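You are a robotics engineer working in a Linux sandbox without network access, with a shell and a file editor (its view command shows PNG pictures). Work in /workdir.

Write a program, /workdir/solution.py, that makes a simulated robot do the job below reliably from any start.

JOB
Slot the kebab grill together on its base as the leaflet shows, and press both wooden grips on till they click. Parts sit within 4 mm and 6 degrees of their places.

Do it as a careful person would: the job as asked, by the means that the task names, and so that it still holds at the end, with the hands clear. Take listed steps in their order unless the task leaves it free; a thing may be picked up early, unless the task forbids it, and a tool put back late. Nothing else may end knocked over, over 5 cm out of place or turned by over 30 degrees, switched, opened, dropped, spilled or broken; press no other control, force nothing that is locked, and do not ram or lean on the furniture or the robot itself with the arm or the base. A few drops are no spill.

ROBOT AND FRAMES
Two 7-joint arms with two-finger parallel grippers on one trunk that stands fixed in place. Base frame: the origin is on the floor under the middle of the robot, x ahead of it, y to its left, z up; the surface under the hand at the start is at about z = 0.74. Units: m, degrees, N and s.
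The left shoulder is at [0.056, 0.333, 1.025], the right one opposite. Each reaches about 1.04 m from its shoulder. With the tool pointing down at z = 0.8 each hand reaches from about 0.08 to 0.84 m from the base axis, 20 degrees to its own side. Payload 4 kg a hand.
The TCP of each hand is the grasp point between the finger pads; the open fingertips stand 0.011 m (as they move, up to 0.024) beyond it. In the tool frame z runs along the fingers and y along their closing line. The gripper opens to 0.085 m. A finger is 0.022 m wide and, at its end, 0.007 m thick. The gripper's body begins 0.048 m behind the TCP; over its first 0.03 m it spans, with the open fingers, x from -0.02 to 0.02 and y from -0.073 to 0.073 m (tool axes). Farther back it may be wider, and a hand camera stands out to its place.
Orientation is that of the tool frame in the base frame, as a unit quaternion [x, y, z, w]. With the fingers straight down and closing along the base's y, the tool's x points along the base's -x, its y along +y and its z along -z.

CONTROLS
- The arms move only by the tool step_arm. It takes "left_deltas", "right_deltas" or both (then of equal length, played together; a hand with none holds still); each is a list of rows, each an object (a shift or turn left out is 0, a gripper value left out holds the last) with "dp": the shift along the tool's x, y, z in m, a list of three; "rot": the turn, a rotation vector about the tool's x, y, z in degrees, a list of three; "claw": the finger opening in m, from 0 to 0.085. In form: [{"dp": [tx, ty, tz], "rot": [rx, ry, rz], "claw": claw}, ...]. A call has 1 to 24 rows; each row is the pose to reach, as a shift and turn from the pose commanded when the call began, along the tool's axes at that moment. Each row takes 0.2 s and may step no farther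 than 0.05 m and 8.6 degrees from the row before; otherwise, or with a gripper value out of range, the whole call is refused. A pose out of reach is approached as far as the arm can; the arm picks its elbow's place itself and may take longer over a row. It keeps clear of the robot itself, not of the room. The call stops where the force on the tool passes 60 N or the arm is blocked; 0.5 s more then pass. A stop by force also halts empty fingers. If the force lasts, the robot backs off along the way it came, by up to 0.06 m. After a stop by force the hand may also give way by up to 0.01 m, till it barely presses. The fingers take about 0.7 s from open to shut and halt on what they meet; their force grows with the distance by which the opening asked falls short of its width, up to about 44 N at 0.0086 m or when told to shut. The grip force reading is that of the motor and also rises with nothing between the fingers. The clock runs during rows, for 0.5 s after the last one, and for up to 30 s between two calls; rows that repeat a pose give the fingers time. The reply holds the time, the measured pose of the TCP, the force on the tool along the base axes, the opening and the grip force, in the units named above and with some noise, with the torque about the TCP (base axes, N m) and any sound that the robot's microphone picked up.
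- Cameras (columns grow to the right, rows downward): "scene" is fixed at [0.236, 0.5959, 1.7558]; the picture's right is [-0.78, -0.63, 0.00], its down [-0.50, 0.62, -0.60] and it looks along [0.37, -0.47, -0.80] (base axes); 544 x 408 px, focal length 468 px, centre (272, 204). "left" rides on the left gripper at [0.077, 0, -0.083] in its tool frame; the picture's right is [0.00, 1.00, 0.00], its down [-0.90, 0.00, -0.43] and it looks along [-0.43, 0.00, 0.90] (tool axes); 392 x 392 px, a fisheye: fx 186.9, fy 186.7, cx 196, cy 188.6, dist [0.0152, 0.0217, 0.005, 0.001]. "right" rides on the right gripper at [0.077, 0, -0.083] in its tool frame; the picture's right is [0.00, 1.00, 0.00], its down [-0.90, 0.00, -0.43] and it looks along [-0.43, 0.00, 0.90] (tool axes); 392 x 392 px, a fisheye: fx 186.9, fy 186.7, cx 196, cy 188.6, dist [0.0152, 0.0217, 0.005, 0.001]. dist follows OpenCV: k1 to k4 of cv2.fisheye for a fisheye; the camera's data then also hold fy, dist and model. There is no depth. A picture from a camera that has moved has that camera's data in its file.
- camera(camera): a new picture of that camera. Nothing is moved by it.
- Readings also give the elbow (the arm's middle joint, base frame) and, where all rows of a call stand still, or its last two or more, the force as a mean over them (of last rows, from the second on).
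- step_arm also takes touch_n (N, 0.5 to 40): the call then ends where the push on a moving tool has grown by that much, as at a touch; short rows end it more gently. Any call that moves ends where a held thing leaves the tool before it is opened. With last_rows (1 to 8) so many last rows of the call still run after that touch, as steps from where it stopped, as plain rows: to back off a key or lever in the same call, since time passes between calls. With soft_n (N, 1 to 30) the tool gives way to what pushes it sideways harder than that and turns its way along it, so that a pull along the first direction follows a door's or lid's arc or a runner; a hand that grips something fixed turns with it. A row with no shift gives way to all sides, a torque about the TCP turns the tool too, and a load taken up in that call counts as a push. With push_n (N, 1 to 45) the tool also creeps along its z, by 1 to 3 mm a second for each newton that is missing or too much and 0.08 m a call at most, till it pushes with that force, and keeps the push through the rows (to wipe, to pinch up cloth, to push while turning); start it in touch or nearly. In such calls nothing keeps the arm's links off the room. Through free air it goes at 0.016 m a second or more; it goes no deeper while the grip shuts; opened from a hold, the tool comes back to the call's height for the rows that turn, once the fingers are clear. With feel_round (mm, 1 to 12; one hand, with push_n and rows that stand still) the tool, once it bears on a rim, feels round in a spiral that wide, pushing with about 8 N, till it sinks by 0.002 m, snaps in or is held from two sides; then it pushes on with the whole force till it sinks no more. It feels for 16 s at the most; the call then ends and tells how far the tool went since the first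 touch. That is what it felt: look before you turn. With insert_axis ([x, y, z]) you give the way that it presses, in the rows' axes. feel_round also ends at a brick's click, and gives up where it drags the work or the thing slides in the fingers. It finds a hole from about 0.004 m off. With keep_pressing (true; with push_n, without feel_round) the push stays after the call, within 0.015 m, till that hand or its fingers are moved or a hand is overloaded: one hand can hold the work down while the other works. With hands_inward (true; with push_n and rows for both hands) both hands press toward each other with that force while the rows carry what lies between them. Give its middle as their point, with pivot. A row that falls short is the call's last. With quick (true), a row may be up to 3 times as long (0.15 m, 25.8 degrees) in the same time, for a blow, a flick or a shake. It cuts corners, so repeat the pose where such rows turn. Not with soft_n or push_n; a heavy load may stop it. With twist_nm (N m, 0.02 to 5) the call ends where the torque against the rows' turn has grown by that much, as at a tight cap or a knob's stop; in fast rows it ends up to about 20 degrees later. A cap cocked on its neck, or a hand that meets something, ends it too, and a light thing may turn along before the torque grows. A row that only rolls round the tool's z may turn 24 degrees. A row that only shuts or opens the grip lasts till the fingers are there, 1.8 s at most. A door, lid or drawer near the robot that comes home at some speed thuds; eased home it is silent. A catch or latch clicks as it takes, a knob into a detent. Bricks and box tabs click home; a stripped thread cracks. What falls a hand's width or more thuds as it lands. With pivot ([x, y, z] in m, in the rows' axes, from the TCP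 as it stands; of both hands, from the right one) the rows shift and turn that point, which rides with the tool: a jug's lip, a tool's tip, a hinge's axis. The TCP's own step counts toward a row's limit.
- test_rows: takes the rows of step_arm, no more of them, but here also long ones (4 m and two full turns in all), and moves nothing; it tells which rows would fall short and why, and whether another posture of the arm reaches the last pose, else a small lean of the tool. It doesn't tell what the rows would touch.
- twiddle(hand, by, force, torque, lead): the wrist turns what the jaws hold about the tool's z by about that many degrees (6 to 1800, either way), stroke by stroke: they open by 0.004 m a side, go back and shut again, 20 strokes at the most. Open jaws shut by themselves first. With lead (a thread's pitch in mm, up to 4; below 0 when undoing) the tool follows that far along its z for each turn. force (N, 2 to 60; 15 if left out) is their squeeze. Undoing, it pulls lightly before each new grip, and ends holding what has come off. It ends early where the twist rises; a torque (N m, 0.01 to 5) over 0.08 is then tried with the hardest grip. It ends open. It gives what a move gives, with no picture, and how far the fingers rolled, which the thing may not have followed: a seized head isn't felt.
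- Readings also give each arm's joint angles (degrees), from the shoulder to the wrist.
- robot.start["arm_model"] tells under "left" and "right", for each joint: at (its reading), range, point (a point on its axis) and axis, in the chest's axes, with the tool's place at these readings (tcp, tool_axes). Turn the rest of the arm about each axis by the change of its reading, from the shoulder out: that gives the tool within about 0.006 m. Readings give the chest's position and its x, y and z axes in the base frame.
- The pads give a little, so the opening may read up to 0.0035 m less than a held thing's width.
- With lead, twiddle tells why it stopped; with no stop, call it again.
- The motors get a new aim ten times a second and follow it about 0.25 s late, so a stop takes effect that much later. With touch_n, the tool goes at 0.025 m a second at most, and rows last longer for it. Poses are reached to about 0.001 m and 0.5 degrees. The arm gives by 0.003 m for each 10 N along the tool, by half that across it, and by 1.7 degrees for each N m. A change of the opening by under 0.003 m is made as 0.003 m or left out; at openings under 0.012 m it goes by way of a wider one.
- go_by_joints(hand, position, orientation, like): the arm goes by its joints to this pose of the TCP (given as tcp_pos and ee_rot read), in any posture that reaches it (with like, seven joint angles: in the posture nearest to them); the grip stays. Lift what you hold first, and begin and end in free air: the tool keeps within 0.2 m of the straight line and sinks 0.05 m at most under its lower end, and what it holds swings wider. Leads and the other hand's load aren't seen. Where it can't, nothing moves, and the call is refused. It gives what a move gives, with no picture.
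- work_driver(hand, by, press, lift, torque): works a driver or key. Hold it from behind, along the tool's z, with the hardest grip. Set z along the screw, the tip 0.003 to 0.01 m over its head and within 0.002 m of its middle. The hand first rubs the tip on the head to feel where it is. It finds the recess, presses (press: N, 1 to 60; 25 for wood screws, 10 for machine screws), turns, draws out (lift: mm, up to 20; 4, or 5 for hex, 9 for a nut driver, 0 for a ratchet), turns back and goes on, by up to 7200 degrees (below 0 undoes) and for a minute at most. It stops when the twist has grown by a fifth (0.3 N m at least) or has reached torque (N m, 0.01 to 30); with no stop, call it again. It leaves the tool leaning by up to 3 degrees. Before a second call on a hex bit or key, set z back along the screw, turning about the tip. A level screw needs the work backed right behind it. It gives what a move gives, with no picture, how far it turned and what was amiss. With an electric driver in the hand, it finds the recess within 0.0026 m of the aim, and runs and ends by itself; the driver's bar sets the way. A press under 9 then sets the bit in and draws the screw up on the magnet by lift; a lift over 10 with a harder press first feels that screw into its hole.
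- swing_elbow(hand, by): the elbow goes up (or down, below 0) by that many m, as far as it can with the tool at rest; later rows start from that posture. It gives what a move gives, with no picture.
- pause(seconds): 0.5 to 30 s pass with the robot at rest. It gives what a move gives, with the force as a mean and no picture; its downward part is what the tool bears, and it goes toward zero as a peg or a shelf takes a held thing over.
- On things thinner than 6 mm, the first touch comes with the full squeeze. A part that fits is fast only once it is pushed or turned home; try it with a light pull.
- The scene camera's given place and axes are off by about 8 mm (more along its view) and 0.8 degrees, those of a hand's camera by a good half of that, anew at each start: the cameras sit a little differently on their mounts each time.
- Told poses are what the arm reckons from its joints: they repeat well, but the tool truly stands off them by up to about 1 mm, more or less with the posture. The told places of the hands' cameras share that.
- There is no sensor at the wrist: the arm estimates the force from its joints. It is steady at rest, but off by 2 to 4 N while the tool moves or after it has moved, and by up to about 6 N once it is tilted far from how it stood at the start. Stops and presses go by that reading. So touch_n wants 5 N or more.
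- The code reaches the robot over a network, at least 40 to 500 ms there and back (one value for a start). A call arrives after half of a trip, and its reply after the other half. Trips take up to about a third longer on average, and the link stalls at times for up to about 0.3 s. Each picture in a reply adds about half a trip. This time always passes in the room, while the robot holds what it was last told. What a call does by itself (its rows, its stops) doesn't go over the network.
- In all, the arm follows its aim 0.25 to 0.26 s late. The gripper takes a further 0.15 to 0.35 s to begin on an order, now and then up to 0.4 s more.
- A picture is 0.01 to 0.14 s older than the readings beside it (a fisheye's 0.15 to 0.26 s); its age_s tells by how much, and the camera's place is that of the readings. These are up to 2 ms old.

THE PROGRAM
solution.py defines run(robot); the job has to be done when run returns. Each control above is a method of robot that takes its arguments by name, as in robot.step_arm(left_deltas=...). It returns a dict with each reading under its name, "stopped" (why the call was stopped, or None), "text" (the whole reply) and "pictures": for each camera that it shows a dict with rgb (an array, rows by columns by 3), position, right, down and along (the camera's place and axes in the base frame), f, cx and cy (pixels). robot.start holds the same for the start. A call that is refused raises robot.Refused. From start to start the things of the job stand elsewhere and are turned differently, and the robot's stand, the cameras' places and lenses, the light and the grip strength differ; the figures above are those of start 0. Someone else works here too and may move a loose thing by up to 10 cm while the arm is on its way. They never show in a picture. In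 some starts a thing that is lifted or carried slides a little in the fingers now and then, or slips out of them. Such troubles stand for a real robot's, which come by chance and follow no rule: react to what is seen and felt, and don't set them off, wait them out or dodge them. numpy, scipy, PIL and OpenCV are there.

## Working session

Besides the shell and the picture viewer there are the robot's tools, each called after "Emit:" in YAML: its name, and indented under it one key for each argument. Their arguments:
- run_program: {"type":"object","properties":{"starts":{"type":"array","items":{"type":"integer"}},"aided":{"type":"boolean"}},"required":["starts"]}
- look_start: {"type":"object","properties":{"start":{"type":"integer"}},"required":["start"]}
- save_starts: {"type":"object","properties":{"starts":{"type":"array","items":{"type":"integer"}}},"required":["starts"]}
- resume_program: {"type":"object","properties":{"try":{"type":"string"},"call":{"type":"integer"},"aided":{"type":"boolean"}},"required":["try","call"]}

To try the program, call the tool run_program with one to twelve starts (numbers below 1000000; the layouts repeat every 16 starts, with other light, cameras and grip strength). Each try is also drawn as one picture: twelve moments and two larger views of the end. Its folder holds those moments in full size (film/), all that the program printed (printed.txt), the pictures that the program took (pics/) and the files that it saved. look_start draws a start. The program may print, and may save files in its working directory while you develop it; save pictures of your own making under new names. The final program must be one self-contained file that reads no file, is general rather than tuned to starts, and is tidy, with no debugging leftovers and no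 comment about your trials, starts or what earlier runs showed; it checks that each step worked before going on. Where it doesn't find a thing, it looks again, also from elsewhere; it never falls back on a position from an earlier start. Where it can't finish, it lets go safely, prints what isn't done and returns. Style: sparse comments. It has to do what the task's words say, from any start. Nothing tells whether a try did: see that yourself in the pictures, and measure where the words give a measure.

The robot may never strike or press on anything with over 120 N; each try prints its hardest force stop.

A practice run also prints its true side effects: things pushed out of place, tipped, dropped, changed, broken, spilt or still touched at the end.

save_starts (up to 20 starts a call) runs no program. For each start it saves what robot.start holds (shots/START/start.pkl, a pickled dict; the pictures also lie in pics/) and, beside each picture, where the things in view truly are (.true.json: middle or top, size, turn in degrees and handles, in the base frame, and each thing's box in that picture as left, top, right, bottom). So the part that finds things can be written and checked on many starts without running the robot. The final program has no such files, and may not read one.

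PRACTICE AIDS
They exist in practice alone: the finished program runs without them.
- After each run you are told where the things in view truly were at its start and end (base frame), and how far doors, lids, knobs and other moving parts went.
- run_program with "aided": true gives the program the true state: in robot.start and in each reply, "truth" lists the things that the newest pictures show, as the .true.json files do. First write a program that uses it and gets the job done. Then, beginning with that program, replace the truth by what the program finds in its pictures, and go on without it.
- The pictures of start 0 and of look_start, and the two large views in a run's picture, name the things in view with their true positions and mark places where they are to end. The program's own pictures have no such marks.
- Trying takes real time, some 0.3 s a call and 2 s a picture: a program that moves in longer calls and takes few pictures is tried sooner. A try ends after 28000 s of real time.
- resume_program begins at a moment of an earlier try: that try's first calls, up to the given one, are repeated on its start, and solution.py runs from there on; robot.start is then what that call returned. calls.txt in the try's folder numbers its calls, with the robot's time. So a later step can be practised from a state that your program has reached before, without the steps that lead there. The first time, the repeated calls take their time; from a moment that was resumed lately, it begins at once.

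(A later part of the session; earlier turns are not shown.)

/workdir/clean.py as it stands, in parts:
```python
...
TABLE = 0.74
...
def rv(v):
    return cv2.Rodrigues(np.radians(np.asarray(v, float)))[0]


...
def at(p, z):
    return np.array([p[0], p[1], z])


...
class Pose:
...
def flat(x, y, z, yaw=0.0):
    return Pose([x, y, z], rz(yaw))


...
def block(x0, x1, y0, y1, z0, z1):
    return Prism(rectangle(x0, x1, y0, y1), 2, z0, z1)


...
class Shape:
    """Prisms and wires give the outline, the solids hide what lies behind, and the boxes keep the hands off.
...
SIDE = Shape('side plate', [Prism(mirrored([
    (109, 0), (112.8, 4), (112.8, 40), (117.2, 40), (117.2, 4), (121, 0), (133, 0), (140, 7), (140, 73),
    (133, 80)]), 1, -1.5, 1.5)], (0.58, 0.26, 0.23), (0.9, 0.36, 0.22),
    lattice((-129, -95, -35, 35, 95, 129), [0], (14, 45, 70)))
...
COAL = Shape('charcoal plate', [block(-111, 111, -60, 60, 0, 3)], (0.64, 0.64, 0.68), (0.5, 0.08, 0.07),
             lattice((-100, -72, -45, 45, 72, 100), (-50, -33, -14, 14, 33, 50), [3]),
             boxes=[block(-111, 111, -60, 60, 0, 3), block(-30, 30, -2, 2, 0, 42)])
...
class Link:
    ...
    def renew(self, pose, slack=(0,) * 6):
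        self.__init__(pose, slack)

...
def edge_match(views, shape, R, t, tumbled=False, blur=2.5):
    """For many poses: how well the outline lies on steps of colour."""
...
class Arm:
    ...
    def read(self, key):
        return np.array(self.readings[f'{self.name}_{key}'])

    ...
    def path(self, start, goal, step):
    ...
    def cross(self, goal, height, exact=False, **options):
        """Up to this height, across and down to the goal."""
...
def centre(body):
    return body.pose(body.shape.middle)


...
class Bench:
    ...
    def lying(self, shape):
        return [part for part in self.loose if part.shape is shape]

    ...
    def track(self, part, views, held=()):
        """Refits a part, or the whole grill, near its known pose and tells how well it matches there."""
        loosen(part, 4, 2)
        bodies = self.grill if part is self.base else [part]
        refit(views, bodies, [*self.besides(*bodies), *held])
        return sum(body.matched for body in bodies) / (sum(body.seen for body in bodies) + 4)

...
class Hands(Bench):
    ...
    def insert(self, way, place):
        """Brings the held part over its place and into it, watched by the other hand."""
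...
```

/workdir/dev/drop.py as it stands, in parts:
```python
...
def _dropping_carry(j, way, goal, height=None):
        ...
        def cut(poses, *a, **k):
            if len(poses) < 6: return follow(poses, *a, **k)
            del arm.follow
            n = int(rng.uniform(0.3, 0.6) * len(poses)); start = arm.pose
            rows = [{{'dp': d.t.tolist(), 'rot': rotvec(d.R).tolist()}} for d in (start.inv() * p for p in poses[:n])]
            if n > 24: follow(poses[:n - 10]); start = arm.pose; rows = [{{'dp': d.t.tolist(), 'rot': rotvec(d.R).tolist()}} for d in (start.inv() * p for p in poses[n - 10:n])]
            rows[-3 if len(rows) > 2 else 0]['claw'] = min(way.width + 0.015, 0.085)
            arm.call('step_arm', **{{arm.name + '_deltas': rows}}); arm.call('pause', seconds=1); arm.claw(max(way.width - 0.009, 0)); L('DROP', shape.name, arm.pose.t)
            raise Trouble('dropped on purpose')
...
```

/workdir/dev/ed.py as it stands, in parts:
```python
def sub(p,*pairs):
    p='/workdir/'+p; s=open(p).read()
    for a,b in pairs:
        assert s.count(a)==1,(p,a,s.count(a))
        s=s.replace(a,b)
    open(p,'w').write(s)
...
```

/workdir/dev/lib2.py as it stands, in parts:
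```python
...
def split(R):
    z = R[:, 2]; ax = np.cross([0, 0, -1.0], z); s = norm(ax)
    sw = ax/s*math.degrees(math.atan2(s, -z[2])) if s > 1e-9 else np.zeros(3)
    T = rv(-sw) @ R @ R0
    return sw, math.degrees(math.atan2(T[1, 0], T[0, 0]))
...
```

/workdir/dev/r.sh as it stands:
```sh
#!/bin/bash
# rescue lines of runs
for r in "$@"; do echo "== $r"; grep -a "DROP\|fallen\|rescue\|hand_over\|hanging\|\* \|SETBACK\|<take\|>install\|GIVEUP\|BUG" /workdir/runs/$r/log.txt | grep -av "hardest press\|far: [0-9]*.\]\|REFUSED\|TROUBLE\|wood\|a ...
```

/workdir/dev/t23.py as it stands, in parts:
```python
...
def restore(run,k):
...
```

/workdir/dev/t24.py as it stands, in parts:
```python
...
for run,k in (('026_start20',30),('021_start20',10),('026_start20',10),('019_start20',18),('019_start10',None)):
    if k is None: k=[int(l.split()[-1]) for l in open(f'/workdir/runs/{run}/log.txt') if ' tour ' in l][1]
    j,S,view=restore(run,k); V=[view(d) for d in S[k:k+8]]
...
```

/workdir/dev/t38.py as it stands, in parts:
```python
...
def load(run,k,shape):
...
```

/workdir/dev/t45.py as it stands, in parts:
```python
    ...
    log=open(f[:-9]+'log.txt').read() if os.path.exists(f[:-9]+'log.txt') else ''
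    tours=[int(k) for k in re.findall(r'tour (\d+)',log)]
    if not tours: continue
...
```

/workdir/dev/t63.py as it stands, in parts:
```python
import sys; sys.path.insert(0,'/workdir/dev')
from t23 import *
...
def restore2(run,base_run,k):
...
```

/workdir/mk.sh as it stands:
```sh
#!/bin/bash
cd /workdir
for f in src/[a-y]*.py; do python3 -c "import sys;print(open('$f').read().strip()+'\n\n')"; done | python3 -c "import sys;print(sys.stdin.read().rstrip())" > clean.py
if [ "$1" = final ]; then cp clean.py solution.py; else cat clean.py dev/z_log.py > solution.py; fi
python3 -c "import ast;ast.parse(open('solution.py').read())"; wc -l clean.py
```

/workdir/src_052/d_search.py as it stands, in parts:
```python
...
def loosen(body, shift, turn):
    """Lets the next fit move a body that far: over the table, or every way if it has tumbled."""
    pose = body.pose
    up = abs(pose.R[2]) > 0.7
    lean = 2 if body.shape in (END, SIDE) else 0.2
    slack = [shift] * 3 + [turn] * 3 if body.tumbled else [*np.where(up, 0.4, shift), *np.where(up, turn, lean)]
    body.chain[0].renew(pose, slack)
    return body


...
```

Emit:
resume_program:
  try: "052_start65"
  call: 631
  aided: true

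```text
start 65: the program ran to its end; ended at 1599 s after 225 calls; force stops 0; side effects: none; picture: runs/056_start65/film.png
truly, at the start (base frame, m): grill base middle [0.555, 0.038, 0.758], turned -90.0 degrees; grill end plate middle [0.532, 0.39, 0.827], turned 0.0 degrees; grill end plate middle [0.596, 0.39, 0.827], turned 0.0 degrees; grill side plate middle [0.404, 0.39, 0.792], turned -90.0 degrees; grill side plate middle [0.468, 0.39, 0.792], turned -90.0 degrees; charcoal plate middle [0.397, -0.285, 0.761], turned -105.0 degrees; wire grid middle [0.606, -0.283, 0.759], turned -100.0 degrees; wooden grip middle [0.403, 0.025, 0.751], turned -98.0 degrees; wooden grip middle [0.329, -0.006, 0.751], turned -4.0 degrees
truly, at the end (base frame, m): grill base middle [0.556, 0.038, 0.758], turned -90.0 degrees; grill end plate middle [0.556, 0.152, 0.827], turned -90.0 degrees; grill end plate middle [0.557, -0.077, 0.827], turned -90.0 degrees; grill side plate middle [0.354, 0.201, 0.741], turned -159.0 degrees; grill side plate middle [0.62, 0.038, 0.832], turned -90.0 degrees; charcoal plate middle [0.397, -0.285, 0.761], turned -105.0 degrees; wire grid middle [0.606, -0.283, 0.759], turned -100.0 degrees; wooden grip middle [0.403, 0.025, 0.751], turned -98.0 degrees; wooden grip middle [0.329, -0.006, 0.751], turned -4.0 degrees
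Setback: the part slipped out of the fingers
Setback: the part slipped out of the fingers
```

```bash
cd /workdir; W=170 dev/r.sh 056_start65 | head -30; grep -a -A4 ">drag" runs/056_start65/log.txt | cut -c1-150 | head
```

```text
== 056_start65
1225.4 fallen side plate ('side[0.445 0.204 0.741] y22', '0.95', True, 'err [-0.3 -0.6 -0.5] t90/88')
1282.3 <take none 1 gap 0.0851
1304.1 <take right side[0.444 0.204 0.742] y22 w80 lean1 c2.9 gap 0.0803 force 33.1 span 0.603 [ 56. 57. -4. 70. 4. 52. -39.]
1317.8 >rescue left side[0.35 0.208 0.74 ] y22 w80 lean2 c3.5
1380.7 <take none 2 gap 0.0851
1380.7 >rescue left side[0.35 0.208 0.742] y22 w80 lean2 c4.4
1432.2 * left [0.3701 0.2132 0.7598] F [-0.4 -0.3 3.7] gap 0.0684 [' 1 (left hand): the held thing left the tool'] [ 22. 35. 3. 129. -6. 16. -36.]
1432.2 SETBACK Trouble('the part slipped out of the fingers') END, [0.557, -0.077, 0.827], -90.0, 0)
1537.0 fallen side plate ('side[0.353 0.201 0.741] y21', '0.97', True, 'err [-0.4 -0.6 0.1] t90/88')
1537.0 >rescue right side[0.353 0.201 0.741] y21 w80 lean2 c4.2
1589.5 * right [0.3325 0.199 0.7589] F [-0.8 -1.4 -2.5] gap 0.071 [' 1 (right hand): the held thing left the tool'] [ 62. 56. -1. 72. 2. 52. -43.]
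1589.5 SETBACK Trouble('the part slipped out of the fingers') END, [0.557, -0.077, 0.827], -90.0, 0)
1598.1 GIVEUP
1225.4  >drag side[0.445 0.204 0.741] y22 P[0.33  0.242 0.739] y22 
1263.7    track [8] side[0.445 0.205 0.741] y22 side 0.93/111 err [-0.5 -0.1 -0. ] t90/88
1270.2    track [9] side[0.443 0.204 0.743] y22 side 0.97/164 err [-1.9 -1.4  1.6] t90/89
1270.2    track [8, 9] side[0.444 0.204 0.742] y22 side 0.95/278 err [-1.  -0.8  1.2] t90/88
1277.2      * right [0.4029 0.1892 0.752 ] F [-0.1 -1.  -0.8] gap 0.0851 ["stopped in row 10 (right hand): the force on the tool changed by as much as
--
1282.3  >drag side[0.444 0.204 0.742] y22 P[0.329 0.241 0.741] y22 
1291.4    track [10] side[0.445 0.205 0.741] y22 side 0.92/111 err [-0.   0.   0.3] t90/88
1297.8    track [11] side[0.444 0.204 0.742] y22 side 0.97/181 err [-0.9 -1.2  1.4] t90/90
1297.8    track [10, 11] side[0.444 0.204 0.742] y22 side 0.97/290 err [-0.7 -0.7  1. ] t90/89
```

```bash
cd /workdir; export OMP_NUM_THREADS=1; grep -a "track \[.*side\[\|\* " runs/056_start65/log.txt | grep -av "base\[" | tail -22 | sed -E 's/stopped in row//; s/the force on the tool changed by as much as was asked[^"]*/touch/; s/  +/ /g' | cut -c1-150; python3 - <<'EOF'
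import pickle,numpy as np
np.set_printoptions(suppress=True,precision=2)
for run in('056_start65','055_start65','051_start120'):
  S=pickle.load(open(f'/workdir/runs/{run}/shots.pkl','rb'))
  for k,d in enumerate(S):
    if 'fit' in d and len(d['fit'][1])==1:
        n,t,R=d['fit'][1][0]
        if n=='side plate' and abs(R[2,1])>.99 and d['position'][2]<0.95: print(run,k,'pitch %.1f cant %.1f'%(np.degrees(R[2,0]),np.degrees(R[2,2])),'z %.1f'%((t+R@[0,0,.04])[2]*1e3-740))
EOF
```

```text
1270.2 track [9] side[0.443 0.204 0.743] y22 side 0.97/164 err [-1.9 -1.4 1.6] t90/89
1270.2 track [8, 9] side[0.444 0.204 0.742] y22 side 0.95/278 err [-1. -0.8 1.2] t90/88
1277.2 * right [0.4029 0.1892 0.752 ] F [-0.1 -1. -0.8] gap 0.0851 [" 10 (right hand): touch"] [ 55. 60. -4. 64. 5. 57. -38.]
1291.4 track [10] side[0.445 0.205 0.741] y22 side 0.92/111 err [-0. 0. 0.3] t90/88
1297.8 track [11] side[0.444 0.204 0.742] y22 side 0.97/181 err [-0.9 -1.2 1.4] t90/90
1297.8 track [10, 11] side[0.444 0.204 0.742] y22 side 0.97/290 err [-0.7 -0.7 1. ] t90/89
1302.9 * right [0.379 0.1799 0.7508] F [ 0.5 0.1 -1.1] gap 0.0855 [" 10 (right hand): touch"] [ 56. 57. -4. 70. 5. 52. -39.]
1317.8 track [12] side[0.35 0.208 0.74 ] y22 side 0.97/121 err [-0.3 0.1 -0.5] t90/89
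1364.1 track [13] side[0.35 0.208 0.74 ] y22 side 0.96/119 err [-0.3 0.1 -0.9] t90/89
1370.5 track [14] side[0.35 0.208 0.742] y22 side 0.98/208 err [0.4 0.2 1.3] t90/89
1370.5 track [13, 14] side[0.35 0.208 0.742] y22 side 0.99/327 err [0.1 0.2 0.7] t90/88
1376.2 * left [0.368 0.2161 0.752 ] F [ 0.4 -1.4 2.4] gap 0.0851 [" 10 (left hand): touch"] [ 20. 36. 1. 130. -5. 13. -36.]
1417.1 track [15] side[0.351 0.204 0.74 ] y22 side 0.96/114 err [-0.6 -0.6 -0.7] t90/88
1423.6 track [16] side[0.352 0.205 0.742] y22 side 0.98/207 err [-0.3 -0.4 1.1] t90/89
1423.6 track [15, 16] side[0.352 0.205 0.742] y22 side 0.98/322 err [-0.4 -0.5 0.6] t90/89
1430.3 * left [0.3702 0.2117 0.752 ] F [-0.3 -1.7 2.3] gap 0.0851 [" 10 (left hand): touch"] [ 20. 36. 1. 129. -7. 14. -35.]
1432.2 * left [0.3701 0.2132 0.7598] F [-0.4 -0.3 3.7] gap 0.0684 [' 1 (left hand): the held thing left the tool; the commanded pose is now the measur
1574.6 track [25] side[0.352 0.203 0.741] y21 side 0.97/117 err [-0.6 1.3 -0.3] t90/89
1581.0 track [26] side[0.353 0.201 0.743] y21 side 0.98/212 err [-0.3 -0.8 1.7] t90/90
1581.0 track [25, 26] side[0.353 0.202 0.742] y21 side 0.99/332 err [-0.4 0.1 1.2] t90/89
1587.7 * right [0.334 0.1949 0.7518] F [-3.3 -0.6 -0.2] gap 0.0851 [" 10 (right hand): touch"] [ 62. 56. -1. 72. 2. 52. -43.]
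1589.5 * right [0.3325 0.199 0.7589] F [-0.8 -1.4 -2.5] gap 0.071 [' 1 (right hand): the held thing left the tool; the commanded pose is now the measu
056_start65 9 pitch 0.2 cant 2.0 z 2.2
056_start65 11 pitch 0.1 cant 1.1 z 2.0
056_start65 14 pitch 0.1 cant 1.5 z 1.7
056_start65 16 pitch -0.0 cant 1.4 z 1.6
056_start65 26 pitch 0.1 cant 1.5 z 2.2
055_start65 9 pitch 0.1 cant 1.5 z 2.1
055_start65 11 pitch -0.1 cant 1.3 z 1.3
055_start65 21 pitch 0.1 cant 2.0 z 1.9
055_start65 23 pitch 0.1 cant 1.7 z 2.0
055_start65 25 pitch -0.1 cant 1.4 z 1.6
055_start65 35 pitch 0.4 cant 1.8 z 1.3
051_start120 57 pitch -0.1 cant -0.9 z 2.3
```

```bash
cd /workdir; export OMP_NUM_THREADS=1; cat > v/e.py <<'EOF'
import sys; sys.path.insert(0,'/workdir/dev')
from ed import *
sub('src/d_search.py',('''    body.chain[0].renew(pose, slack)
    return body
''','''    if body.shape is SIDE and pose(SIDE.rim)[:, 2].max() < TABLE + 0.008:  # it lies flat, and is fitted so
        R = rv(np.degrees(np.cross(pose.R[:, 1], Z)) * pose.R[2, 1]) @ pose.R
        pose, slack = Pose(at(pose(SIDE.middle), TABLE + 0.0015) - R @ SIDE.middle, R), (shift, 1, shift, 0, turn, 0)
    body.chain[0].renew(pose, slack)
    return body
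'''))
EOF
python3 v/e.py; ./mk.sh; cat > dev/t66.py <<'EOF'
import sys; sys.path.insert(0,'/workdir/dev')
from t63 import *
for k in (9,11,14,16,26):
    j,S,view=restore2('056_start65','052_start65',k); p=j.lying(SIDE)[0]; p.tumbled=True
    V=[view(S[k-1]),view(S[k])]; T=[t for t in S[k]['truth'] if t['name']=='grill side plate' and t['tilt']>45][0]
    s=j.track(p,V[1:]); s2=j.track(p,V); print(k,'%.2f %.2f'%(s,s2),(centre(p)-T['centre'])*1e3,p.pose.R[2])
EOF
python3 dev/t66.py;  python3 dev/off.py 052_start65 "(0.557,0.036,-90)" 4 "[0.46,0.2]" 2
```

```text
1888 clean.py
9 0.98 0.96 [-0.747 -0.865  0.899] [0. 1. 0.]
11 0.97 0.97 [-0.511 -0.744  0.818] [0. 1. 0.]
14 0.98 0.99 [0.165 0.152 0.552] [-0.  1.  0.]
16 0.97 0.98 [-0.427 -0.558  0.439] [-0.  1.  0.]
26 0.98 0.99 [-0.535 -0.045  0.913] [-0.  1.  0.]
1888 clean.py
```

Emit:
resume_program:
  try: "052_start65"
  call: 631
  aided: true

```text
start 65: the program ran to its end; ended at 1469 s after 183 calls; force stops 0; side effects: none; picture: runs/057_start65/film.png
truly, at the start (base frame, m): grill base middle [0.555, 0.038, 0.758], turned -90.0 degrees; grill end plate middle [0.532, 0.39, 0.827], turned 0.0 degrees; grill end plate middle [0.596, 0.39, 0.827], turned 0.0 degrees; grill side plate middle [0.404, 0.39, 0.792], turned -90.0 degrees; grill side plate middle [0.468, 0.39, 0.792], turned -90.0 degrees; charcoal plate middle [0.397, -0.285, 0.761], turned -105.0 degrees; wire grid middle [0.606, -0.283, 0.759], turned -100.0 degrees; wooden grip middle [0.403, 0.025, 0.751], turned -98.0 degrees; wooden grip middle [0.329, -0.006, 0.751], turned -4.0 degrees
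truly, at the end (base frame, m): grill base middle [0.556, 0.038, 0.758], turned -90.0 degrees; grill end plate middle [0.556, 0.153, 0.827], turned -90.0 degrees; grill end plate middle [0.556, -0.077, 0.827], turned -90.0 degrees; grill side plate middle [0.492, 0.038, 0.832], turned -90.0 degrees; grill side plate middle [0.62, 0.037, 0.832], turned -90.0 degrees; charcoal plate middle [0.397, -0.285, 0.761], turned -105.0 degrees; wire grid middle [0.606, -0.283, 0.759], turned -100.0 degrees; wooden grip middle [0.403, 0.025, 0.751], turned -98.0 degrees; wooden grip middle [0.329, -0.006, 0.751], turned -4.0 degrees
```

```bash
cd /workdir; W=170 dev/r.sh 057_start65 | head -30
```

```text
== 057_start65
1230.4 fallen side plate ('side[0.444 0.204 0.741] y22', '0.96', True, 'err [-0.5 -0.7 -0.3] t90/90')
1283.5 <take right side[0.444 0.204 0.742] y22 w80 lean0 c3.0 gap 0.0799 force 32.4 span 0.621 [ 55. 59. -3. 65. 3. 55. -37.]
1296.4 >rescue left side[0.348 0.204 0.741] y22 w80 lean0 c3.3
1355.1 <take left side[0.348 0.203 0.741] y22 w80 lean0 c3.3 gap 0.0799 force 32.2 span 0.331 [ 22. 36. 1. 129. -2. 15. -41.]
1355.1 >hand_over left side[0.348 0.203 0.741] y22 w80 lean0 c3.3 right side[ 0.48 -0.1 1.042] y-7 w3 lean34 c5.0
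1376.7 hanging #13 slid [-0.3 0.9 0. ] [-0.3 -0.1 -0.1] 0.96 err [1.2 0.6 1. ] t50/50
1386.4 <hand_over right side[ 0.479 -0.1 1.042] y-8 w3 lean34 c5.0 cpu 1
1386.4 >install right side[ 0.479 -0.1 1.042] y-8 w3 lean34 c5.0 P[ 0. -0.065 0.052] y0
1418.0 hanging #15 slid [0. 0.2 0.7] [-0. -0.3 -0.2] 0.98 err [-0.4 -0.2 1. ] t0/1
```

```bash
cd /workdir; export OMP_NUM_THREADS=1; cp -r src src_057; sed -i 's/rng.uniform(0.3, 0.6)/rng.uniform(0.45, 0.95)/' dev/drop.py; python3 dev/drop.py "{'charcoal plate':1,'wire grid':1}" 6 5
```

```text
1888 clean.py
```

Emit:
run_program:
  starts: [128,129,130,131,132,133,134,135]
  aided: true

```text
start 128: the program ran to its end; ended at 967 s after 500 calls; force stops 0; side effects: none; picture: runs/058_start128/film.png
truly, at the start (base frame, m): grill base middle [0.721, 0.007, 0.758], turned 177.0 degrees; grill end plate middle [0.682, 0.34, 0.827], turned 0.0 degrees; grill end plate middle [0.746, 0.34, 0.827], turned 0.0 degrees; grill side plate middle [0.554, 0.34, 0.792], turned -90.0 degrees; grill side plate middle [0.618, 0.34, 0.792], turned -90.0 degrees; charcoal plate middle [0.571, -0.324, 0.761], turned 73.0 degrees; wire grid middle [0.78, -0.255, 0.759], turned 90.0 degrees; wooden grip middle [0.494, 0.004, 0.751], turned 159.0 degrees; wooden grip middle [0.505, -0.113, 0.751], turned 96.0 degrees
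truly, at the end (base frame, m): grill base middle [0.615, 0.012, 0.758], turned 176.0 degrees; grill end plate middle [0.679, 0.34, 0.827], turned 0.0 degrees; grill end plate middle [0.714, 0.335, 0.838], turned 0.0 degrees; grill side plate middle [0.554, 0.34, 0.792], turned -90.0 degrees; grill side plate middle [0.618, 0.34, 0.792], turned -90.0 degrees; charcoal plate middle [0.571, -0.324, 0.761], turned 73.0 degrees; wire grid middle [0.78, -0.255, 0.759], turned 90.0 degrees; wooden grip middle [0.631, -0.157, 0.751], turned 90.0 degrees; wooden grip middle [0.7, 0.175, 0.751], turned 90.0 degrees
Setback: the part slipped out of the fingers
Setback: the end plate is out of reach
Setback: the end plate is out of reach
Setback: the end plate is out of reach
Setback: the end plate is out of reach

start 129: the program ran to its end; ended at 1098 s after 666 calls; force stops 0; side effects: none; picture: runs/058_start129/film.png
truly, at the start (base frame, m): grill base middle [0.555, 0.038, 0.758], turned -90.0 degrees; grill end plate middle [0.532, 0.39, 0.827], turned 0.0 degrees; grill end plate middle [0.596, 0.39, 0.827], turned 0.0 degrees; grill side plate middle [0.404, 0.39, 0.792], turned -90.0 degrees; grill side plate middle [0.468, 0.39, 0.792], turned -90.0 degrees; charcoal plate middle [0.397, -0.285, 0.761], turned -105.0 degrees; wire grid middle [0.606, -0.283, 0.759], turned -100.0 degrees; wooden grip middle [0.403, 0.025, 0.751], turned -98.0 degrees; wooden grip middle [0.329, -0.006, 0.751], turned -4.0 degrees; leaflet middle [0.849, -0.081, 0.873], turned -85.0 degrees
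truly, at the end (base frame, m): grill base middle [0.556, 0.038, 0.758], turned -90.0 degrees; grill end plate middle [0.555, 0.153, 0.827], turned -90.0 degrees; grill end plate middle [0.557, -0.077, 0.827], turned -90.0 degrees; grill side plate middle [0.62, 0.038, 0.832], turned -89.0 degrees; grill side plate middle [0.492, 0.038, 0.832], turned 91.0 degrees; charcoal plate middle [0.555, 0.039, 0.816], turned -90.0 degrees; wire grid middle [0.556, 0.038, 0.887], turned -90.0 degrees; wooden grip middle [0.426, 0.068, 0.751], turned -125.0 degrees; wooden grip middle [0.298, -0.011, 0.751], turned 14.0 degrees
Setback: dropped on purpose
Setback: dropped on purpose

start 130: the program ran to its end; ended at 1231 s after 746 calls; force stops 0; side effects: mangal coal on the floor; picture: runs/058_start130/film.png
truly, at the start (base frame, m): grill base middle [0.663, -0.05, 0.758], turned -96.0 degrees; grill end plate middle [0.682, 0.29, 0.827], turned 0.0 degrees; grill end plate middle [0.746, 0.29, 0.827], turned 0.0 degrees; grill side plate middle [0.554, 0.29, 0.792], turned -90.0 degrees; grill side plate middle [0.618, 0.29, 0.792], turned -90.0 degrees; charcoal plate middle [0.528, -0.351, 0.761], turned -98.0 degrees; wire grid middle [0.735, -0.42, 0.759], turned -74.0 degrees; wooden grip middle [0.822, -0.063, 0.751], turned 139.0 degrees; wooden grip middle [0.516, -0.154, 0.751], turned -3.0 degrees
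truly, at the end (base frame, m): grill base middle [0.663, -0.05, 0.758], turned -96.0 degrees; grill end plate middle [0.65, -0.165, 0.827], turned -96.0 degrees; grill end plate middle [0.675, 0.064, 0.827], turned 84.0 degrees; grill side plate middle [0.726, -0.058, 0.832], turned -96.0 degrees; grill side plate middle [0.598, -0.043, 0.832], turned 84.0 degrees; charcoal plate middle [0.132, -0.277, 0.018], turned -140.0 degrees; wire grid middle [0.735, -0.42, 0.759], turned -74.0 degrees; wooden grip middle [0.674, -0.25, 0.751], turned 90.0 degrees; wooden grip middle [0.521, -0.049, 0.751], turned -43.0 degrees
Setback: dropped on purpose
Setback: the charcoal plate is not where it was
Setback: the charcoal plate is out of reach
Setback: the charcoal plate is out of reach
Setback: the charcoal plate is out of reach

start 131: the program ran to its end; ended at 1156 s after 732 calls; force stops 0; side effects: none; picture: runs/058_start131/film.png
truly, at the start (base frame, m): grill base middle [0.719, -0.021, 0.758], turned -90.0 degrees; grill end plate middle [0.682, 0.29, 0.827], turned 0.0 degrees; grill end plate middle [0.746, 0.29, 0.827], turned 0.0 degrees; grill side plate middle [0.554, 0.29, 0.792], turned -90.0 degrees; grill side plate middle [0.618, 0.29, 0.792], turned -90.0 degrees; charcoal plate middle [0.53, -0.312, 0.761], turned -83.0 degrees; wire grid middle [0.747, -0.417, 0.759], turned 116.0 degrees; wooden grip middle [0.484, 0.25, 0.751], turned -13.0 degrees; wooden grip middle [0.563, -0.066, 0.751], turned 47.0 degrees
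truly, at the end (base frame, m): grill base middle [0.658, -0.024, 0.758], turned -90.0 degrees; grill end plate middle [0.659, 0.091, 0.827], turned -91.0 degrees; grill end plate middle [0.658, -0.139, 0.827], turned 89.0 degrees; grill side plate middle [0.595, -0.023, 0.832], turned 90.0 degrees; grill side plate middle [0.723, -0.025, 0.832], turned -90.0 degrees; charcoal plate middle [0.659, -0.026, 0.816], turned 90.0 degrees; wire grid middle [0.659, -0.023, 0.887], turned 89.0 degrees; wooden grip middle [0.484, 0.25, 0.751], turned -13.0 degrees; wooden grip middle [0.675, -0.252, 0.751], turned -90.0 degrees
Setback: dropped on purpose
Setback: dropped on purpose

start 132: the program ran to its end; ended at 1028 s after 688 calls; force stops 0; side effects: none; picture: runs/058_start132/film.png
truly, at the start (base frame, m): grill base middle [0.525, 0.031, 0.758], turned 177.0 degrees; grill end plate middle [0.532, 0.29, 0.827], turned 0.0 degrees; grill end plate middle [0.596, 0.29, 0.827], turned 0.0 degrees; grill side plate middle [0.404, 0.29, 0.792], turned -90.0 degrees; grill side plate middle [0.468, 0.29, 0.792], turned -90.0 degrees; charcoal plate middle [0.438, -0.432, 0.761], turned -87.0 degrees; wire grid middle [0.659, -0.253, 0.759], turned -101.0 degrees; wooden grip middle [0.345, 0.198, 0.751], turned 62.0 degrees; wooden grip middle [0.501, -0.248, 0.751], turned 35.0 degrees
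truly, at the end (base frame, m): grill base middle [0.525, 0.031, 0.758], turned 177.0 degrees; grill end plate middle [0.41, 0.038, 0.827], turned 177.0 degrees; grill end plate middle [0.64, 0.027, 0.827], turned 177.0 degrees; grill side plate middle [0.528, 0.097, 0.832], turned 177.0 degrees; grill side plate middle [0.522, -0.031, 0.832], turned 177.0 degrees; charcoal plate middle [0.525, 0.032, 0.816], turned -3.0 degrees; wire grid middle [0.525, 0.033, 0.887], turned -3.0 degrees; wooden grip middle [0.345, 0.198, 0.751], turned 62.0 degrees; wooden grip middle [0.501, -0.248, 0.751], turned 35.0 degrees
Setback: dropped on purpose
Setback: dropped on purpose

start 133: the program ran to its end; ended at 1026 s after 656 calls; force stops 0; side effects: none; picture: runs/058_start133/film.png
truly, at the start (base frame, m): grill base middle [0.58, 0.068, 0.758], turned 85.0 degrees; grill end plate middle [0.582, 0.39, 0.827], turned 0.0 degrees; grill end plate middle [0.646, 0.39, 0.827], turned 0.0 degrees; grill side plate middle [0.454, 0.39, 0.792], turned -90.0 degrees; grill side plate middle [0.518, 0.39, 0.792], turned -90.0 degrees; charcoal plate middle [0.434, -0.257, 0.761], turned -97.0 degrees; wire grid middle [0.673, -0.372, 0.759], turned 5.0 degrees; wooden grip middle [0.377, 0.199, 0.751], turned -132.0 degrees; wooden grip middle [0.43, 0.107, 0.751], turned -167.0 degrees; leaflet middle [0.912, -0.085, 0.873], turned -92.0 degrees
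truly, at the end (base frame, m): grill base middle [0.58, 0.068, 0.758], turned 85.0 degrees; grill end plate middle [0.59, 0.183, 0.827], turned -95.0 degrees; grill end plate middle [0.569, -0.046, 0.827], turned -95.0 degrees; grill side plate middle [0.644, 0.063, 0.832], turned -95.0 degrees; grill side plate middle [0.516, 0.075, 0.832], turned -95.0 degrees; charcoal plate middle [0.58, 0.069, 0.816], turned -95.0 degrees; wire grid middle [0.582, 0.069, 0.887], turned -95.0 degrees; wooden grip middle [0.377, 0.199, 0.751], turned -132.0 degrees; wooden grip middle [0.43, 0.107, 0.751], turned -167.0 degrees
Setback: dropped on purpose
Setback: dropped on purpose

start 134: the program ran to its end; ended at 1330 s after 764 calls; force stops 0; side effects: none; picture: runs/058_start134/film.png
truly, at the start (base frame, m): grill base middle [0.68, 0.12, 0.758], turned -90.0 degrees; grill end plate middle [0.682, 0.44, 0.827], turned 0.0 degrees; grill end plate middle [0.746, 0.44, 0.827], turned 0.0 degrees; grill side plate middle [0.554, 0.44, 0.792], turned -90.0 degrees; grill side plate middle [0.618, 0.44, 0.792], turned -90.0 degrees; charcoal plate middle [0.559, -0.173, 0.761], turned -79.0 degrees; wire grid middle [0.797, -0.159, 0.759], turned 91.0 degrees; wooden grip middle [0.487, 0.285, 0.751], turned -138.0 degrees; wooden grip middle [0.52, 0.187, 0.751], turned 143.0 degrees
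truly, at the end (base frame, m): grill base middle [0.626, 0.115, 0.758], turned -90.0 degrees; grill end plate middle [0.625, 0.23, 0.827], turned -90.0 degrees; grill end plate middle [0.626, 0.0, 0.827], turned -90.0 degrees; grill side plate middle [0.562, 0.114, 0.832], turned -90.0 degrees; grill side plate middle [0.69, 0.115, 0.832], turned 90.0 degrees; charcoal plate middle [0.602, 0.028, 0.917], turned -87.0 degrees; wire grid middle [0.797, -0.159, 0.759], turned 91.0 degrees; wooden grip middle [0.474, 0.3, 0.751], turned 120.0 degrees; wooden grip middle [0.65, -0.099, 0.751], turned 180.0 degrees
Setback: dropped on purpose
Setback: the end plate is not to be seen
Setback: the end plate is not to be seen
Setback: the end plate is not to be seen
Setback: the end plate is not to be seen

start 135: the program ran to its end; ended at 1136 s after 613 calls; force stops 0; side effects: none; picture: runs/058_start135/film.png
truly, at the start (base frame, m): grill base middle [0.597, -0.118, 0.758], turned 77.0 degrees; grill end plate middle [0.532, 0.24, 0.827], turned 0.0 degrees; grill end plate middle [0.596, 0.24, 0.827], turned 0.0 degrees; grill side plate middle [0.404, 0.24, 0.792], turned -90.0 degrees; grill side plate middle [0.468, 0.24, 0.792], turned -90.0 degrees; charcoal plate middle [0.39, -0.419, 0.761], turned -90.0 degrees; wire grid middle [0.602, -0.475, 0.759], turned -165.0 degrees; wooden grip middle [0.4, -0.097, 0.751], turned -50.0 degrees; wooden grip middle [0.401, -0.215, 0.751], turned -70.0 degrees
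truly, at the end (base frame, m): grill base middle [0.597, -0.118, 0.758], turned 77.0 degrees; grill end plate middle [0.571, -0.229, 0.827], turned -103.0 degrees; grill end plate middle [0.622, -0.005, 0.827], turned -103.0 degrees; grill side plate middle [0.659, -0.131, 0.832], turned -103.0 degrees; grill side plate middle [0.534, -0.103, 0.832], turned 77.0 degrees; charcoal plate middle [0.548, -0.181, 0.915], turned -101.0 degrees; wire grid middle [0.602, -0.475, 0.759], turned -165.0 degrees; wooden grip middle [0.4, -0.097, 0.751], turned -50.0 degrees; wooden grip middle [0.401, -0.215, 0.751], turned -70.0 degrees
Setback: dropped on purpose
Setback: the end plate is not to be seen
Setback: the end plate is not to be seen
Setback: the end plate is not to be seen
Setback: the end plate is not to be seen
```

```bash
cd /workdir; W=190 dev/r.sh 058_start128 058_start130 058_start134 058_start135 | grep -v ">install\|<take .*\(end\|side\).*w3 lean" | awk '/^==/{n=0} n++<14' | cut -c1-190; python3 - <<'EOF'
import cv2,glob,numpy as np
ims=[]
for r in (128,130,134,135):
    f=sorted(glob.glob(f'/workdir/runs/058_start{r}/pics/*.png'),key=lambda f:int(f.split('/')[-1].split('_')[0])); f=[x for x in f if 'scene' not in x]
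    sel={128:[-10,-9,-8,-7],130:[],134:[-10,-8,-6,-4],135:[-10,-8,-6,-4]}[r]
    for k in sel:
        im=(255*(cv2.imread(f[k])[:300]/255.)**0.7).astype(np.uint8); cv2.putText(im,str(r),(4,22),0,0.8,(0,255,255),2); ims.append(im)
cv2.imwrite('/workdir/v/m.png',np.vstack([np.hstack(ims[i:i+4]) for i in range(0,12,4)]))
EOF
```

```text
== 058_start128
 158.5 <take none 0 gap 0.0465
 220.2 <take none 0 gap 0.046
 300.4 <take right base[0.72 0.004 0.757] y177 w3 lean0 c0.0 gap 0.0028 force 30.6 span 0.619 [36. 56. 4. 66. -4. 58. 55.]
 349.9 * left [0.7408 0.3342 1.065 ] F [-0.4 1.3 1.1] gap 0.0 ['heard: thud', ' 7 (left hand): the held thing left the tool'] [ -0. 52. 1. 22. -1. 97. -86.]
 349.9 SETBACK Trouble('the part slipped out of the fingers') END, [0.714, 0.335, 0.838], 0.0, 26)
 458.1 fallen end plate ('end [0.714 0.335 0.837] y90', '0.79', True, 'err [ 0.1 0.1 -0.9] t26/26')
 458.1 >rescue right end [0.714 0.335 0.837] y90 w3 lean72 c11.5
 503.9 <take none 0 gap 0.0239
 503.9 SETBACK Trouble('the end plate is out of reach') END, [0.714, 0.335, 0.838], 0.0, 26)
 610.8 fallen end plate ('end [0.713 0.335 0.838] y90', '0.78', True, 'err [-1. 0.2 0.1] t26/26')
 610.8 >rescue right end [0.713 0.335 0.838] y90 w3 lean72 c11.2
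 651.9 <take none 0 gap 0.0239
 651.9 SETBACK Trouble('the end plate is out of reach') END, [0.714, 0.335, 0.838], 0.0, 26)
== 058_start130
 155.0 <take none 0 gap 0.0456
 628.3 <take right char[ 0.527 -0.351 0.761] y82 w3 lean10 c0.5 gap 0.0032 force 20.8 span 0.470 [-12. 42. -4. 102. -13. 37. 102.]
 635.4 * right [ 0.6481 -0.0792 0.9703] F [-1.1 -2. 0.7] gap 0.018 ['heard: thud, thud'] [18. 46. -2. 52. -8. 78. 66.]
 636.5 DROP charcoal plate [ 0.6481 -0.0792 0.9703]
 636.5 SETBACK Trouble('dropped on purpose') END, [0.675, 0.064, 0.827], 84.0, 0)
 740.3 fallen charcoal plate ('char[ 0.806 -0.275 0.822] y21', '0.79', True, 'err [673.8 1.7 803.9] t146/40')
 740.3 >rescue right char[ 0.806 -0.275 0.822] y21 w3 lean52 c2.6
 780.6 SETBACK Trouble('the charcoal plate is not where it was') END, [0.675, 0.064, 0.827], 84.0, 0)
 882.3 fallen charcoal plate ('char[ 0.737 -0.422 0.756] y106', '0.73', True, 'err [ 605.5 -145. 737.8] t146/0')
 882.3 SETBACK Trouble('the charcoal plate is out of reach') END, [0.675, 0.064, 0.827], 84.0, 0)
1011.1 fallen charcoal plate ('char[ 0.719 -0.417 0.784] y105', '0.76', True, 'err [ 587.5 -140.4 765.9] t146/8')
1057.8 <take none 1 gap 0.03
1071.6 <take none 2 gap 0.03
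== 058_start134
 165.3 <take none 0 gap 0.0461
 238.4 <take none 1 gap 0.0455
 257.4 <take none 1 gap 0.0455
 273.6 <take none 1 gap 0.0455
 354.6 <take left base[0.679 0.12 0.758] y90 w3 lean0 c0.0 gap 0.0029 force 20.2 span 0.582 [ 24. 52. 1. 76. -1. 52. -113.]
 791.9 <take left char[ 0.557 -0.172 0.763] y101 w3 lean10 c1.2 gap 0.0029 force 19.8 span 0.660 [ 45. 63. 6. 53. -14. 56. 43.]
 800.2 DROP charcoal plate [0.6186 0.09 0.9703]
 800.2 SETBACK Trouble('dropped on purpose') END, [0.626, 0.0, 0.827], -90.0, 0)
 905.9 fallen end plate None
 905.9 fallen charcoal plate ('char[0.601 0.019 0.882] y-87', '0.90', True, 'err [ -1.2 -8.9 -35.3] t13/167')
 905.9 SETBACK Trouble('the end plate is not to be seen') END, [0.626, 0.0, 0.827], -90.0, 0)
1037.6 fallen end plate None
1037.6 fallen charcoal plate ('char[0.601 0.028 0.92 ] y93', '0.94', True, 'err [-1.3 -0.3 2.9] t13/13')
== 058_start135
 587.3 <take right char[ 0.389 -0.417 0.762] y89 w3 lean0 c0.0 gap 0.0031 force 20.6 span 0.348 [-16. 33. -1. 126. 3. 22. 101.]
 597.7 DROP charcoal plate [ 0.5804 -0.1403 0.9714]
 597.7 SETBACK Trouble('dropped on purpose') END, [0.622, -0.005, 0.827], -103.0, 0)
 705.3 fallen end plate None
 705.3 fallen charcoal plate ('char[ 0.546 -0.188 0.878] y-101', '0.95', True, 'err [ -2.3 -6.6 -36.6] t12/169')
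 705.3 fallen wire grid ('wire[ 0.604 -0.475 0.759] y105', '0.76', False, 'err [1.9 0.2 0.4] t0/0')
 705.3 SETBACK Trouble('the end plate is not to be seen') END, [0.622, -0.005, 0.827], -103.0, 0)
 841.9 fallen end plate None
 841.9 fallen charcoal plate ('char[ 0.546 -0.188 0.878] y-101', '0.97', True, 'err [ -2. -6.6 -36.8] t12/169')
 841.9 fallen wire grid ('wire[ 0.604 -0.474 0.759] y106', '0.69', False, 'err [2. 0.6 0.2] t0/0')
 841.9 SETBACK Trouble('the end plate is not to be seen') END, [0.622, -0.005, 0.827], -103.0, 0)
 972.8 fallen end plate None
 972.8 fallen charcoal plate ('char[ 0.602 -0.476 0.761] y15', '0.65', False, 'err [ 53.6 -294.9 -154.1] t12/0')
```

View /workdir/v/m.png

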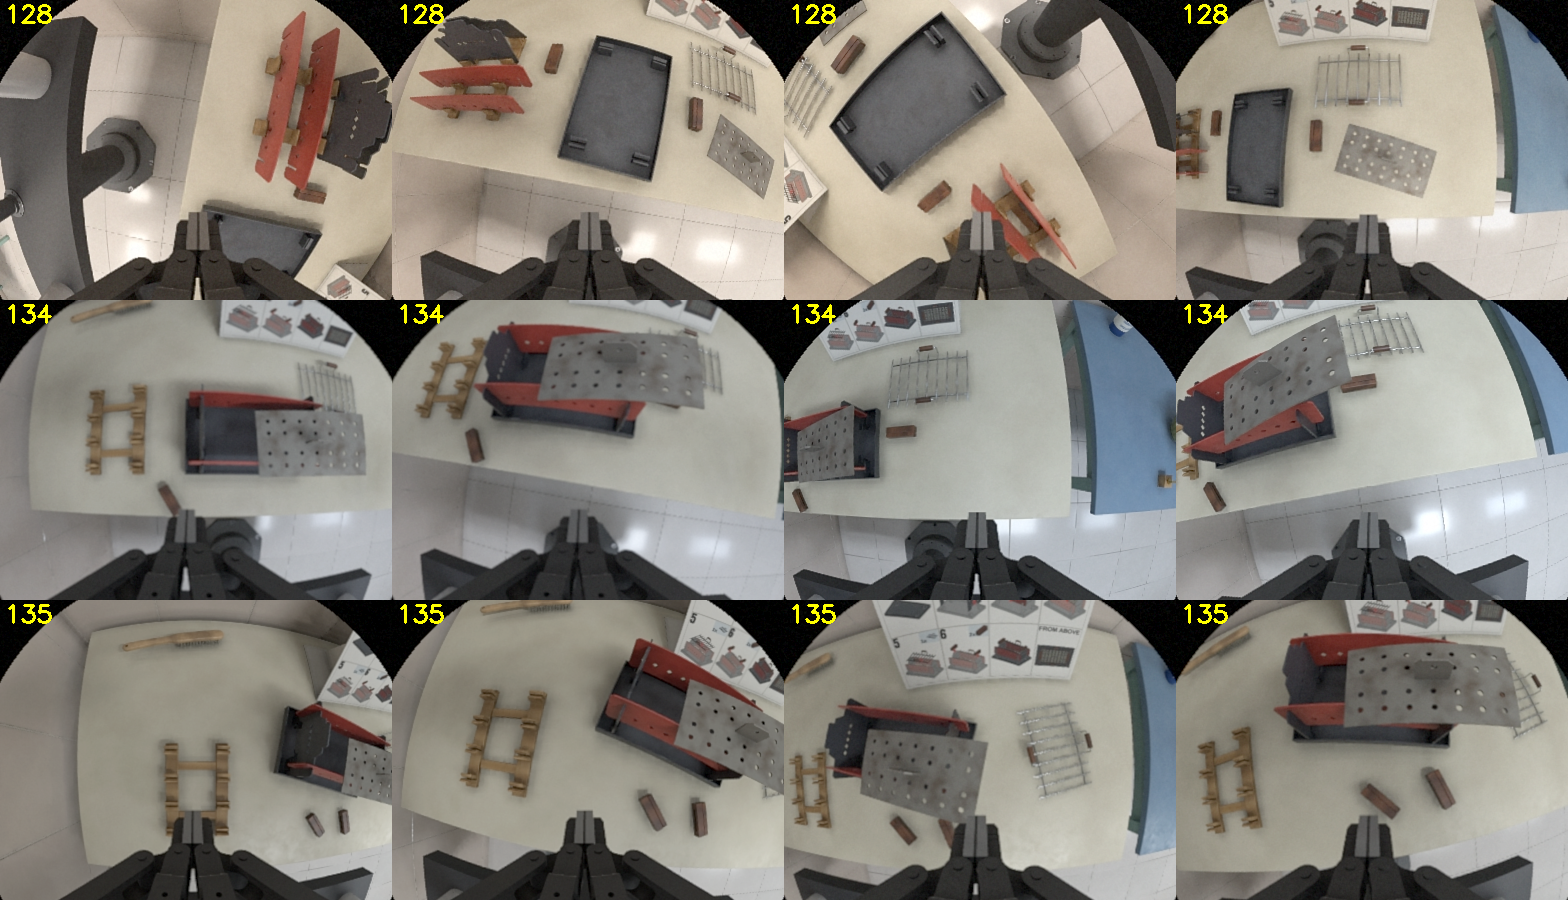

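```bash
cd /workdir; export OMP_NUM_THREADS=1; awk '$1>457 && $1<505' runs/058_start128/log.txt | tail -9 | cut -c1-170; cat > dev/t67.py <<'EOF'
import sys; sys.path.insert(0,'/workdir/dev')
from t23 import *
import re
TAB=Shape('tab',[block(-30,30,-2,2,3,42)],COAL.colour)
for run in sys.argv[1:]:
    L=open(f'/workdir/runs/{run}/log.txt').read(); tours=[int(x) for x in re.findall(r'tour (\d+)',L)][1:3]
    for k in tours:
        try: j,S,view=restore(run,min(k+8,10**9))
        except IndexError: continue
        V=[view(d) for d in S[k:k+8]]
        for p in j.lying(COAL):
            T=[t for d in S[k:k+8] for t in d['truth'] if t['name']=='charcoal plate']
            P=p.pose if p.pose.tilt<90 else p.pose*Pose(0.003*Z,rv(180*X))
            H=[P,P*Pose(0.003*Z,rv(180*X)),P*Pose([.06,0,0]),P*Pose([-.06,0.02,0]),P*flat(0.05,0,0,90)]
            print(run,k,centre(p),'%.0f'%p.pose.tilt,T and (T[0]['centre'],T[0]['tilt']),edge_match(V,TAB,np.array([h.R for h in H]),np.array([h.t for h in H]),True))
EOF
python3 dev/t67.py 058_start129 058_start131 058_start132 058_start133 058_start134 058_start135; W=150 dev/r.sh 058_start129 058_start131 058_start132 058_start133 | grep "==\|fallen\|rescue"
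```

```text
 458.1     wood[0.7   0.175 0.751] y0 0.98 err [-0.2 -0.   0.4] t90/90
 458.1     end [0.714 0.335 0.837] y90 0.79 err [ 0.1  0.1 -0.9] t26/26
 458.1  >rescue right end [0.714 0.335 0.837] y90 w3  lean72 c11.5
 503.9    track [29] end [0.712 0.334 0.838] y90 end  0.60/95 err [-1.5 -0.8  0.1] t26/26
 503.9    track [29] end [0.677 0.348 0.827] y91 end  0.74/43 err [-2.2  8.4 -0. ] t2/1
 503.9    track [29] end [0.677 0.348 0.827] y91 end  0.69/44 err [-2.2  8.4 -0. ] t2/1
 503.9   <take none 0 gap 0.0239
 503.9  SETBACK Trouble('the end plate is out of reach') [('grill base', [0.615, 0.012, 0.758], 176.0, 0), (' end plate', [0.679, 0.34, 0.827], 0.0, 2), (' end plate', [0
 503.9  >let_go
058_start129 42 [ 0.404 -0.091  0.761] 0 ([0.402, -0.092, 0.761], 0) [0.659 0.592 0.392 0.374 0.358]
058_start131 49 [ 0.548 -0.269  0.781] 8 ([0.547, -0.269, 0.778], 8) [0.638 0.608 0.548 0.507 0.478]
058_start132 42 [ 0.505 -0.144  0.762] 0 ([0.505, -0.144, 0.766], 2) [0.55  0.428 0.354 0.436 0.371]
058_start133 42 [ 0.496 -0.179  0.778] 8 ([0.497, -0.179, 0.777], 8) [0.679 0.611 0.568 0.558 0.483]
== 058_start129
 671.2 fallen charcoal plate ('char[ 0.404 -0.091 0.761] y95', '0.79', False, 'err [2.2 1.5 0.5] t0/0')
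 982.2 fallen wire grid ('wire[ 0.595 -0.214 0.774] y0', '0.81', True, 'err [ 0.9 1.3 -1.4] t8/9')
== 058_start131
 762.8 fallen charcoal plate ('char[ 0.548 -0.269 0.781] y104', '0.83', True, 'err [ 0.9 -0.4 3. ] t8/8')
1034.7 fallen wire grid ('wire[ 0.727 -0.312 0.773] y10', '0.70', True, 'err [ 2. -0.2 -0.1] t6/8')
== 058_start132
 640.9 fallen charcoal plate ('char[ 0.505 -0.144 0.762] y6', '0.80', False, 'err [ 0.2 0.1 -4.1] t2/0')
 913.3 fallen wire grid ('wire[ 0.639 -0.206 0.759] y2', '0.78', False, 'err [-0.7 1.9 -0.2] t0/0')
== 058_start133
 645.6 fallen charcoal plate ('char[ 0.496 -0.179 0.778] y98', '0.79', True, 'err [-0.6 -0.3 1.3] t8/8')
 907.0 fallen wire grid ('wire[ 0.627 -0.184 0.774] y50', '0.81', True, 'err [ 0.4 -0.2 -1.3] t12/12')Traceback (most recent call last):
  File "/workdir/dev/t67.py", line 8, in <module>
    try: j,S,view=restore(run,min(k+8,10**9))
                  ~~~~~~~^^^^^^^^^^^^^^^^^^^^
  File "/workdir/dev/t23.py", line 17, in restore
    if home: j.enter(b.shape,home[0])
             ~~~~~~~^^^^^^^^^^^^^^^^^
  File "/workdir/clean.py", line 986, in enter
    self.fitted[socket].chain[1].renew(socket, BRACED)
    ~~~~~~~~~~~^^^^^^^^
KeyError: <clean.Pose object at 0x7f0efc53e210>
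```

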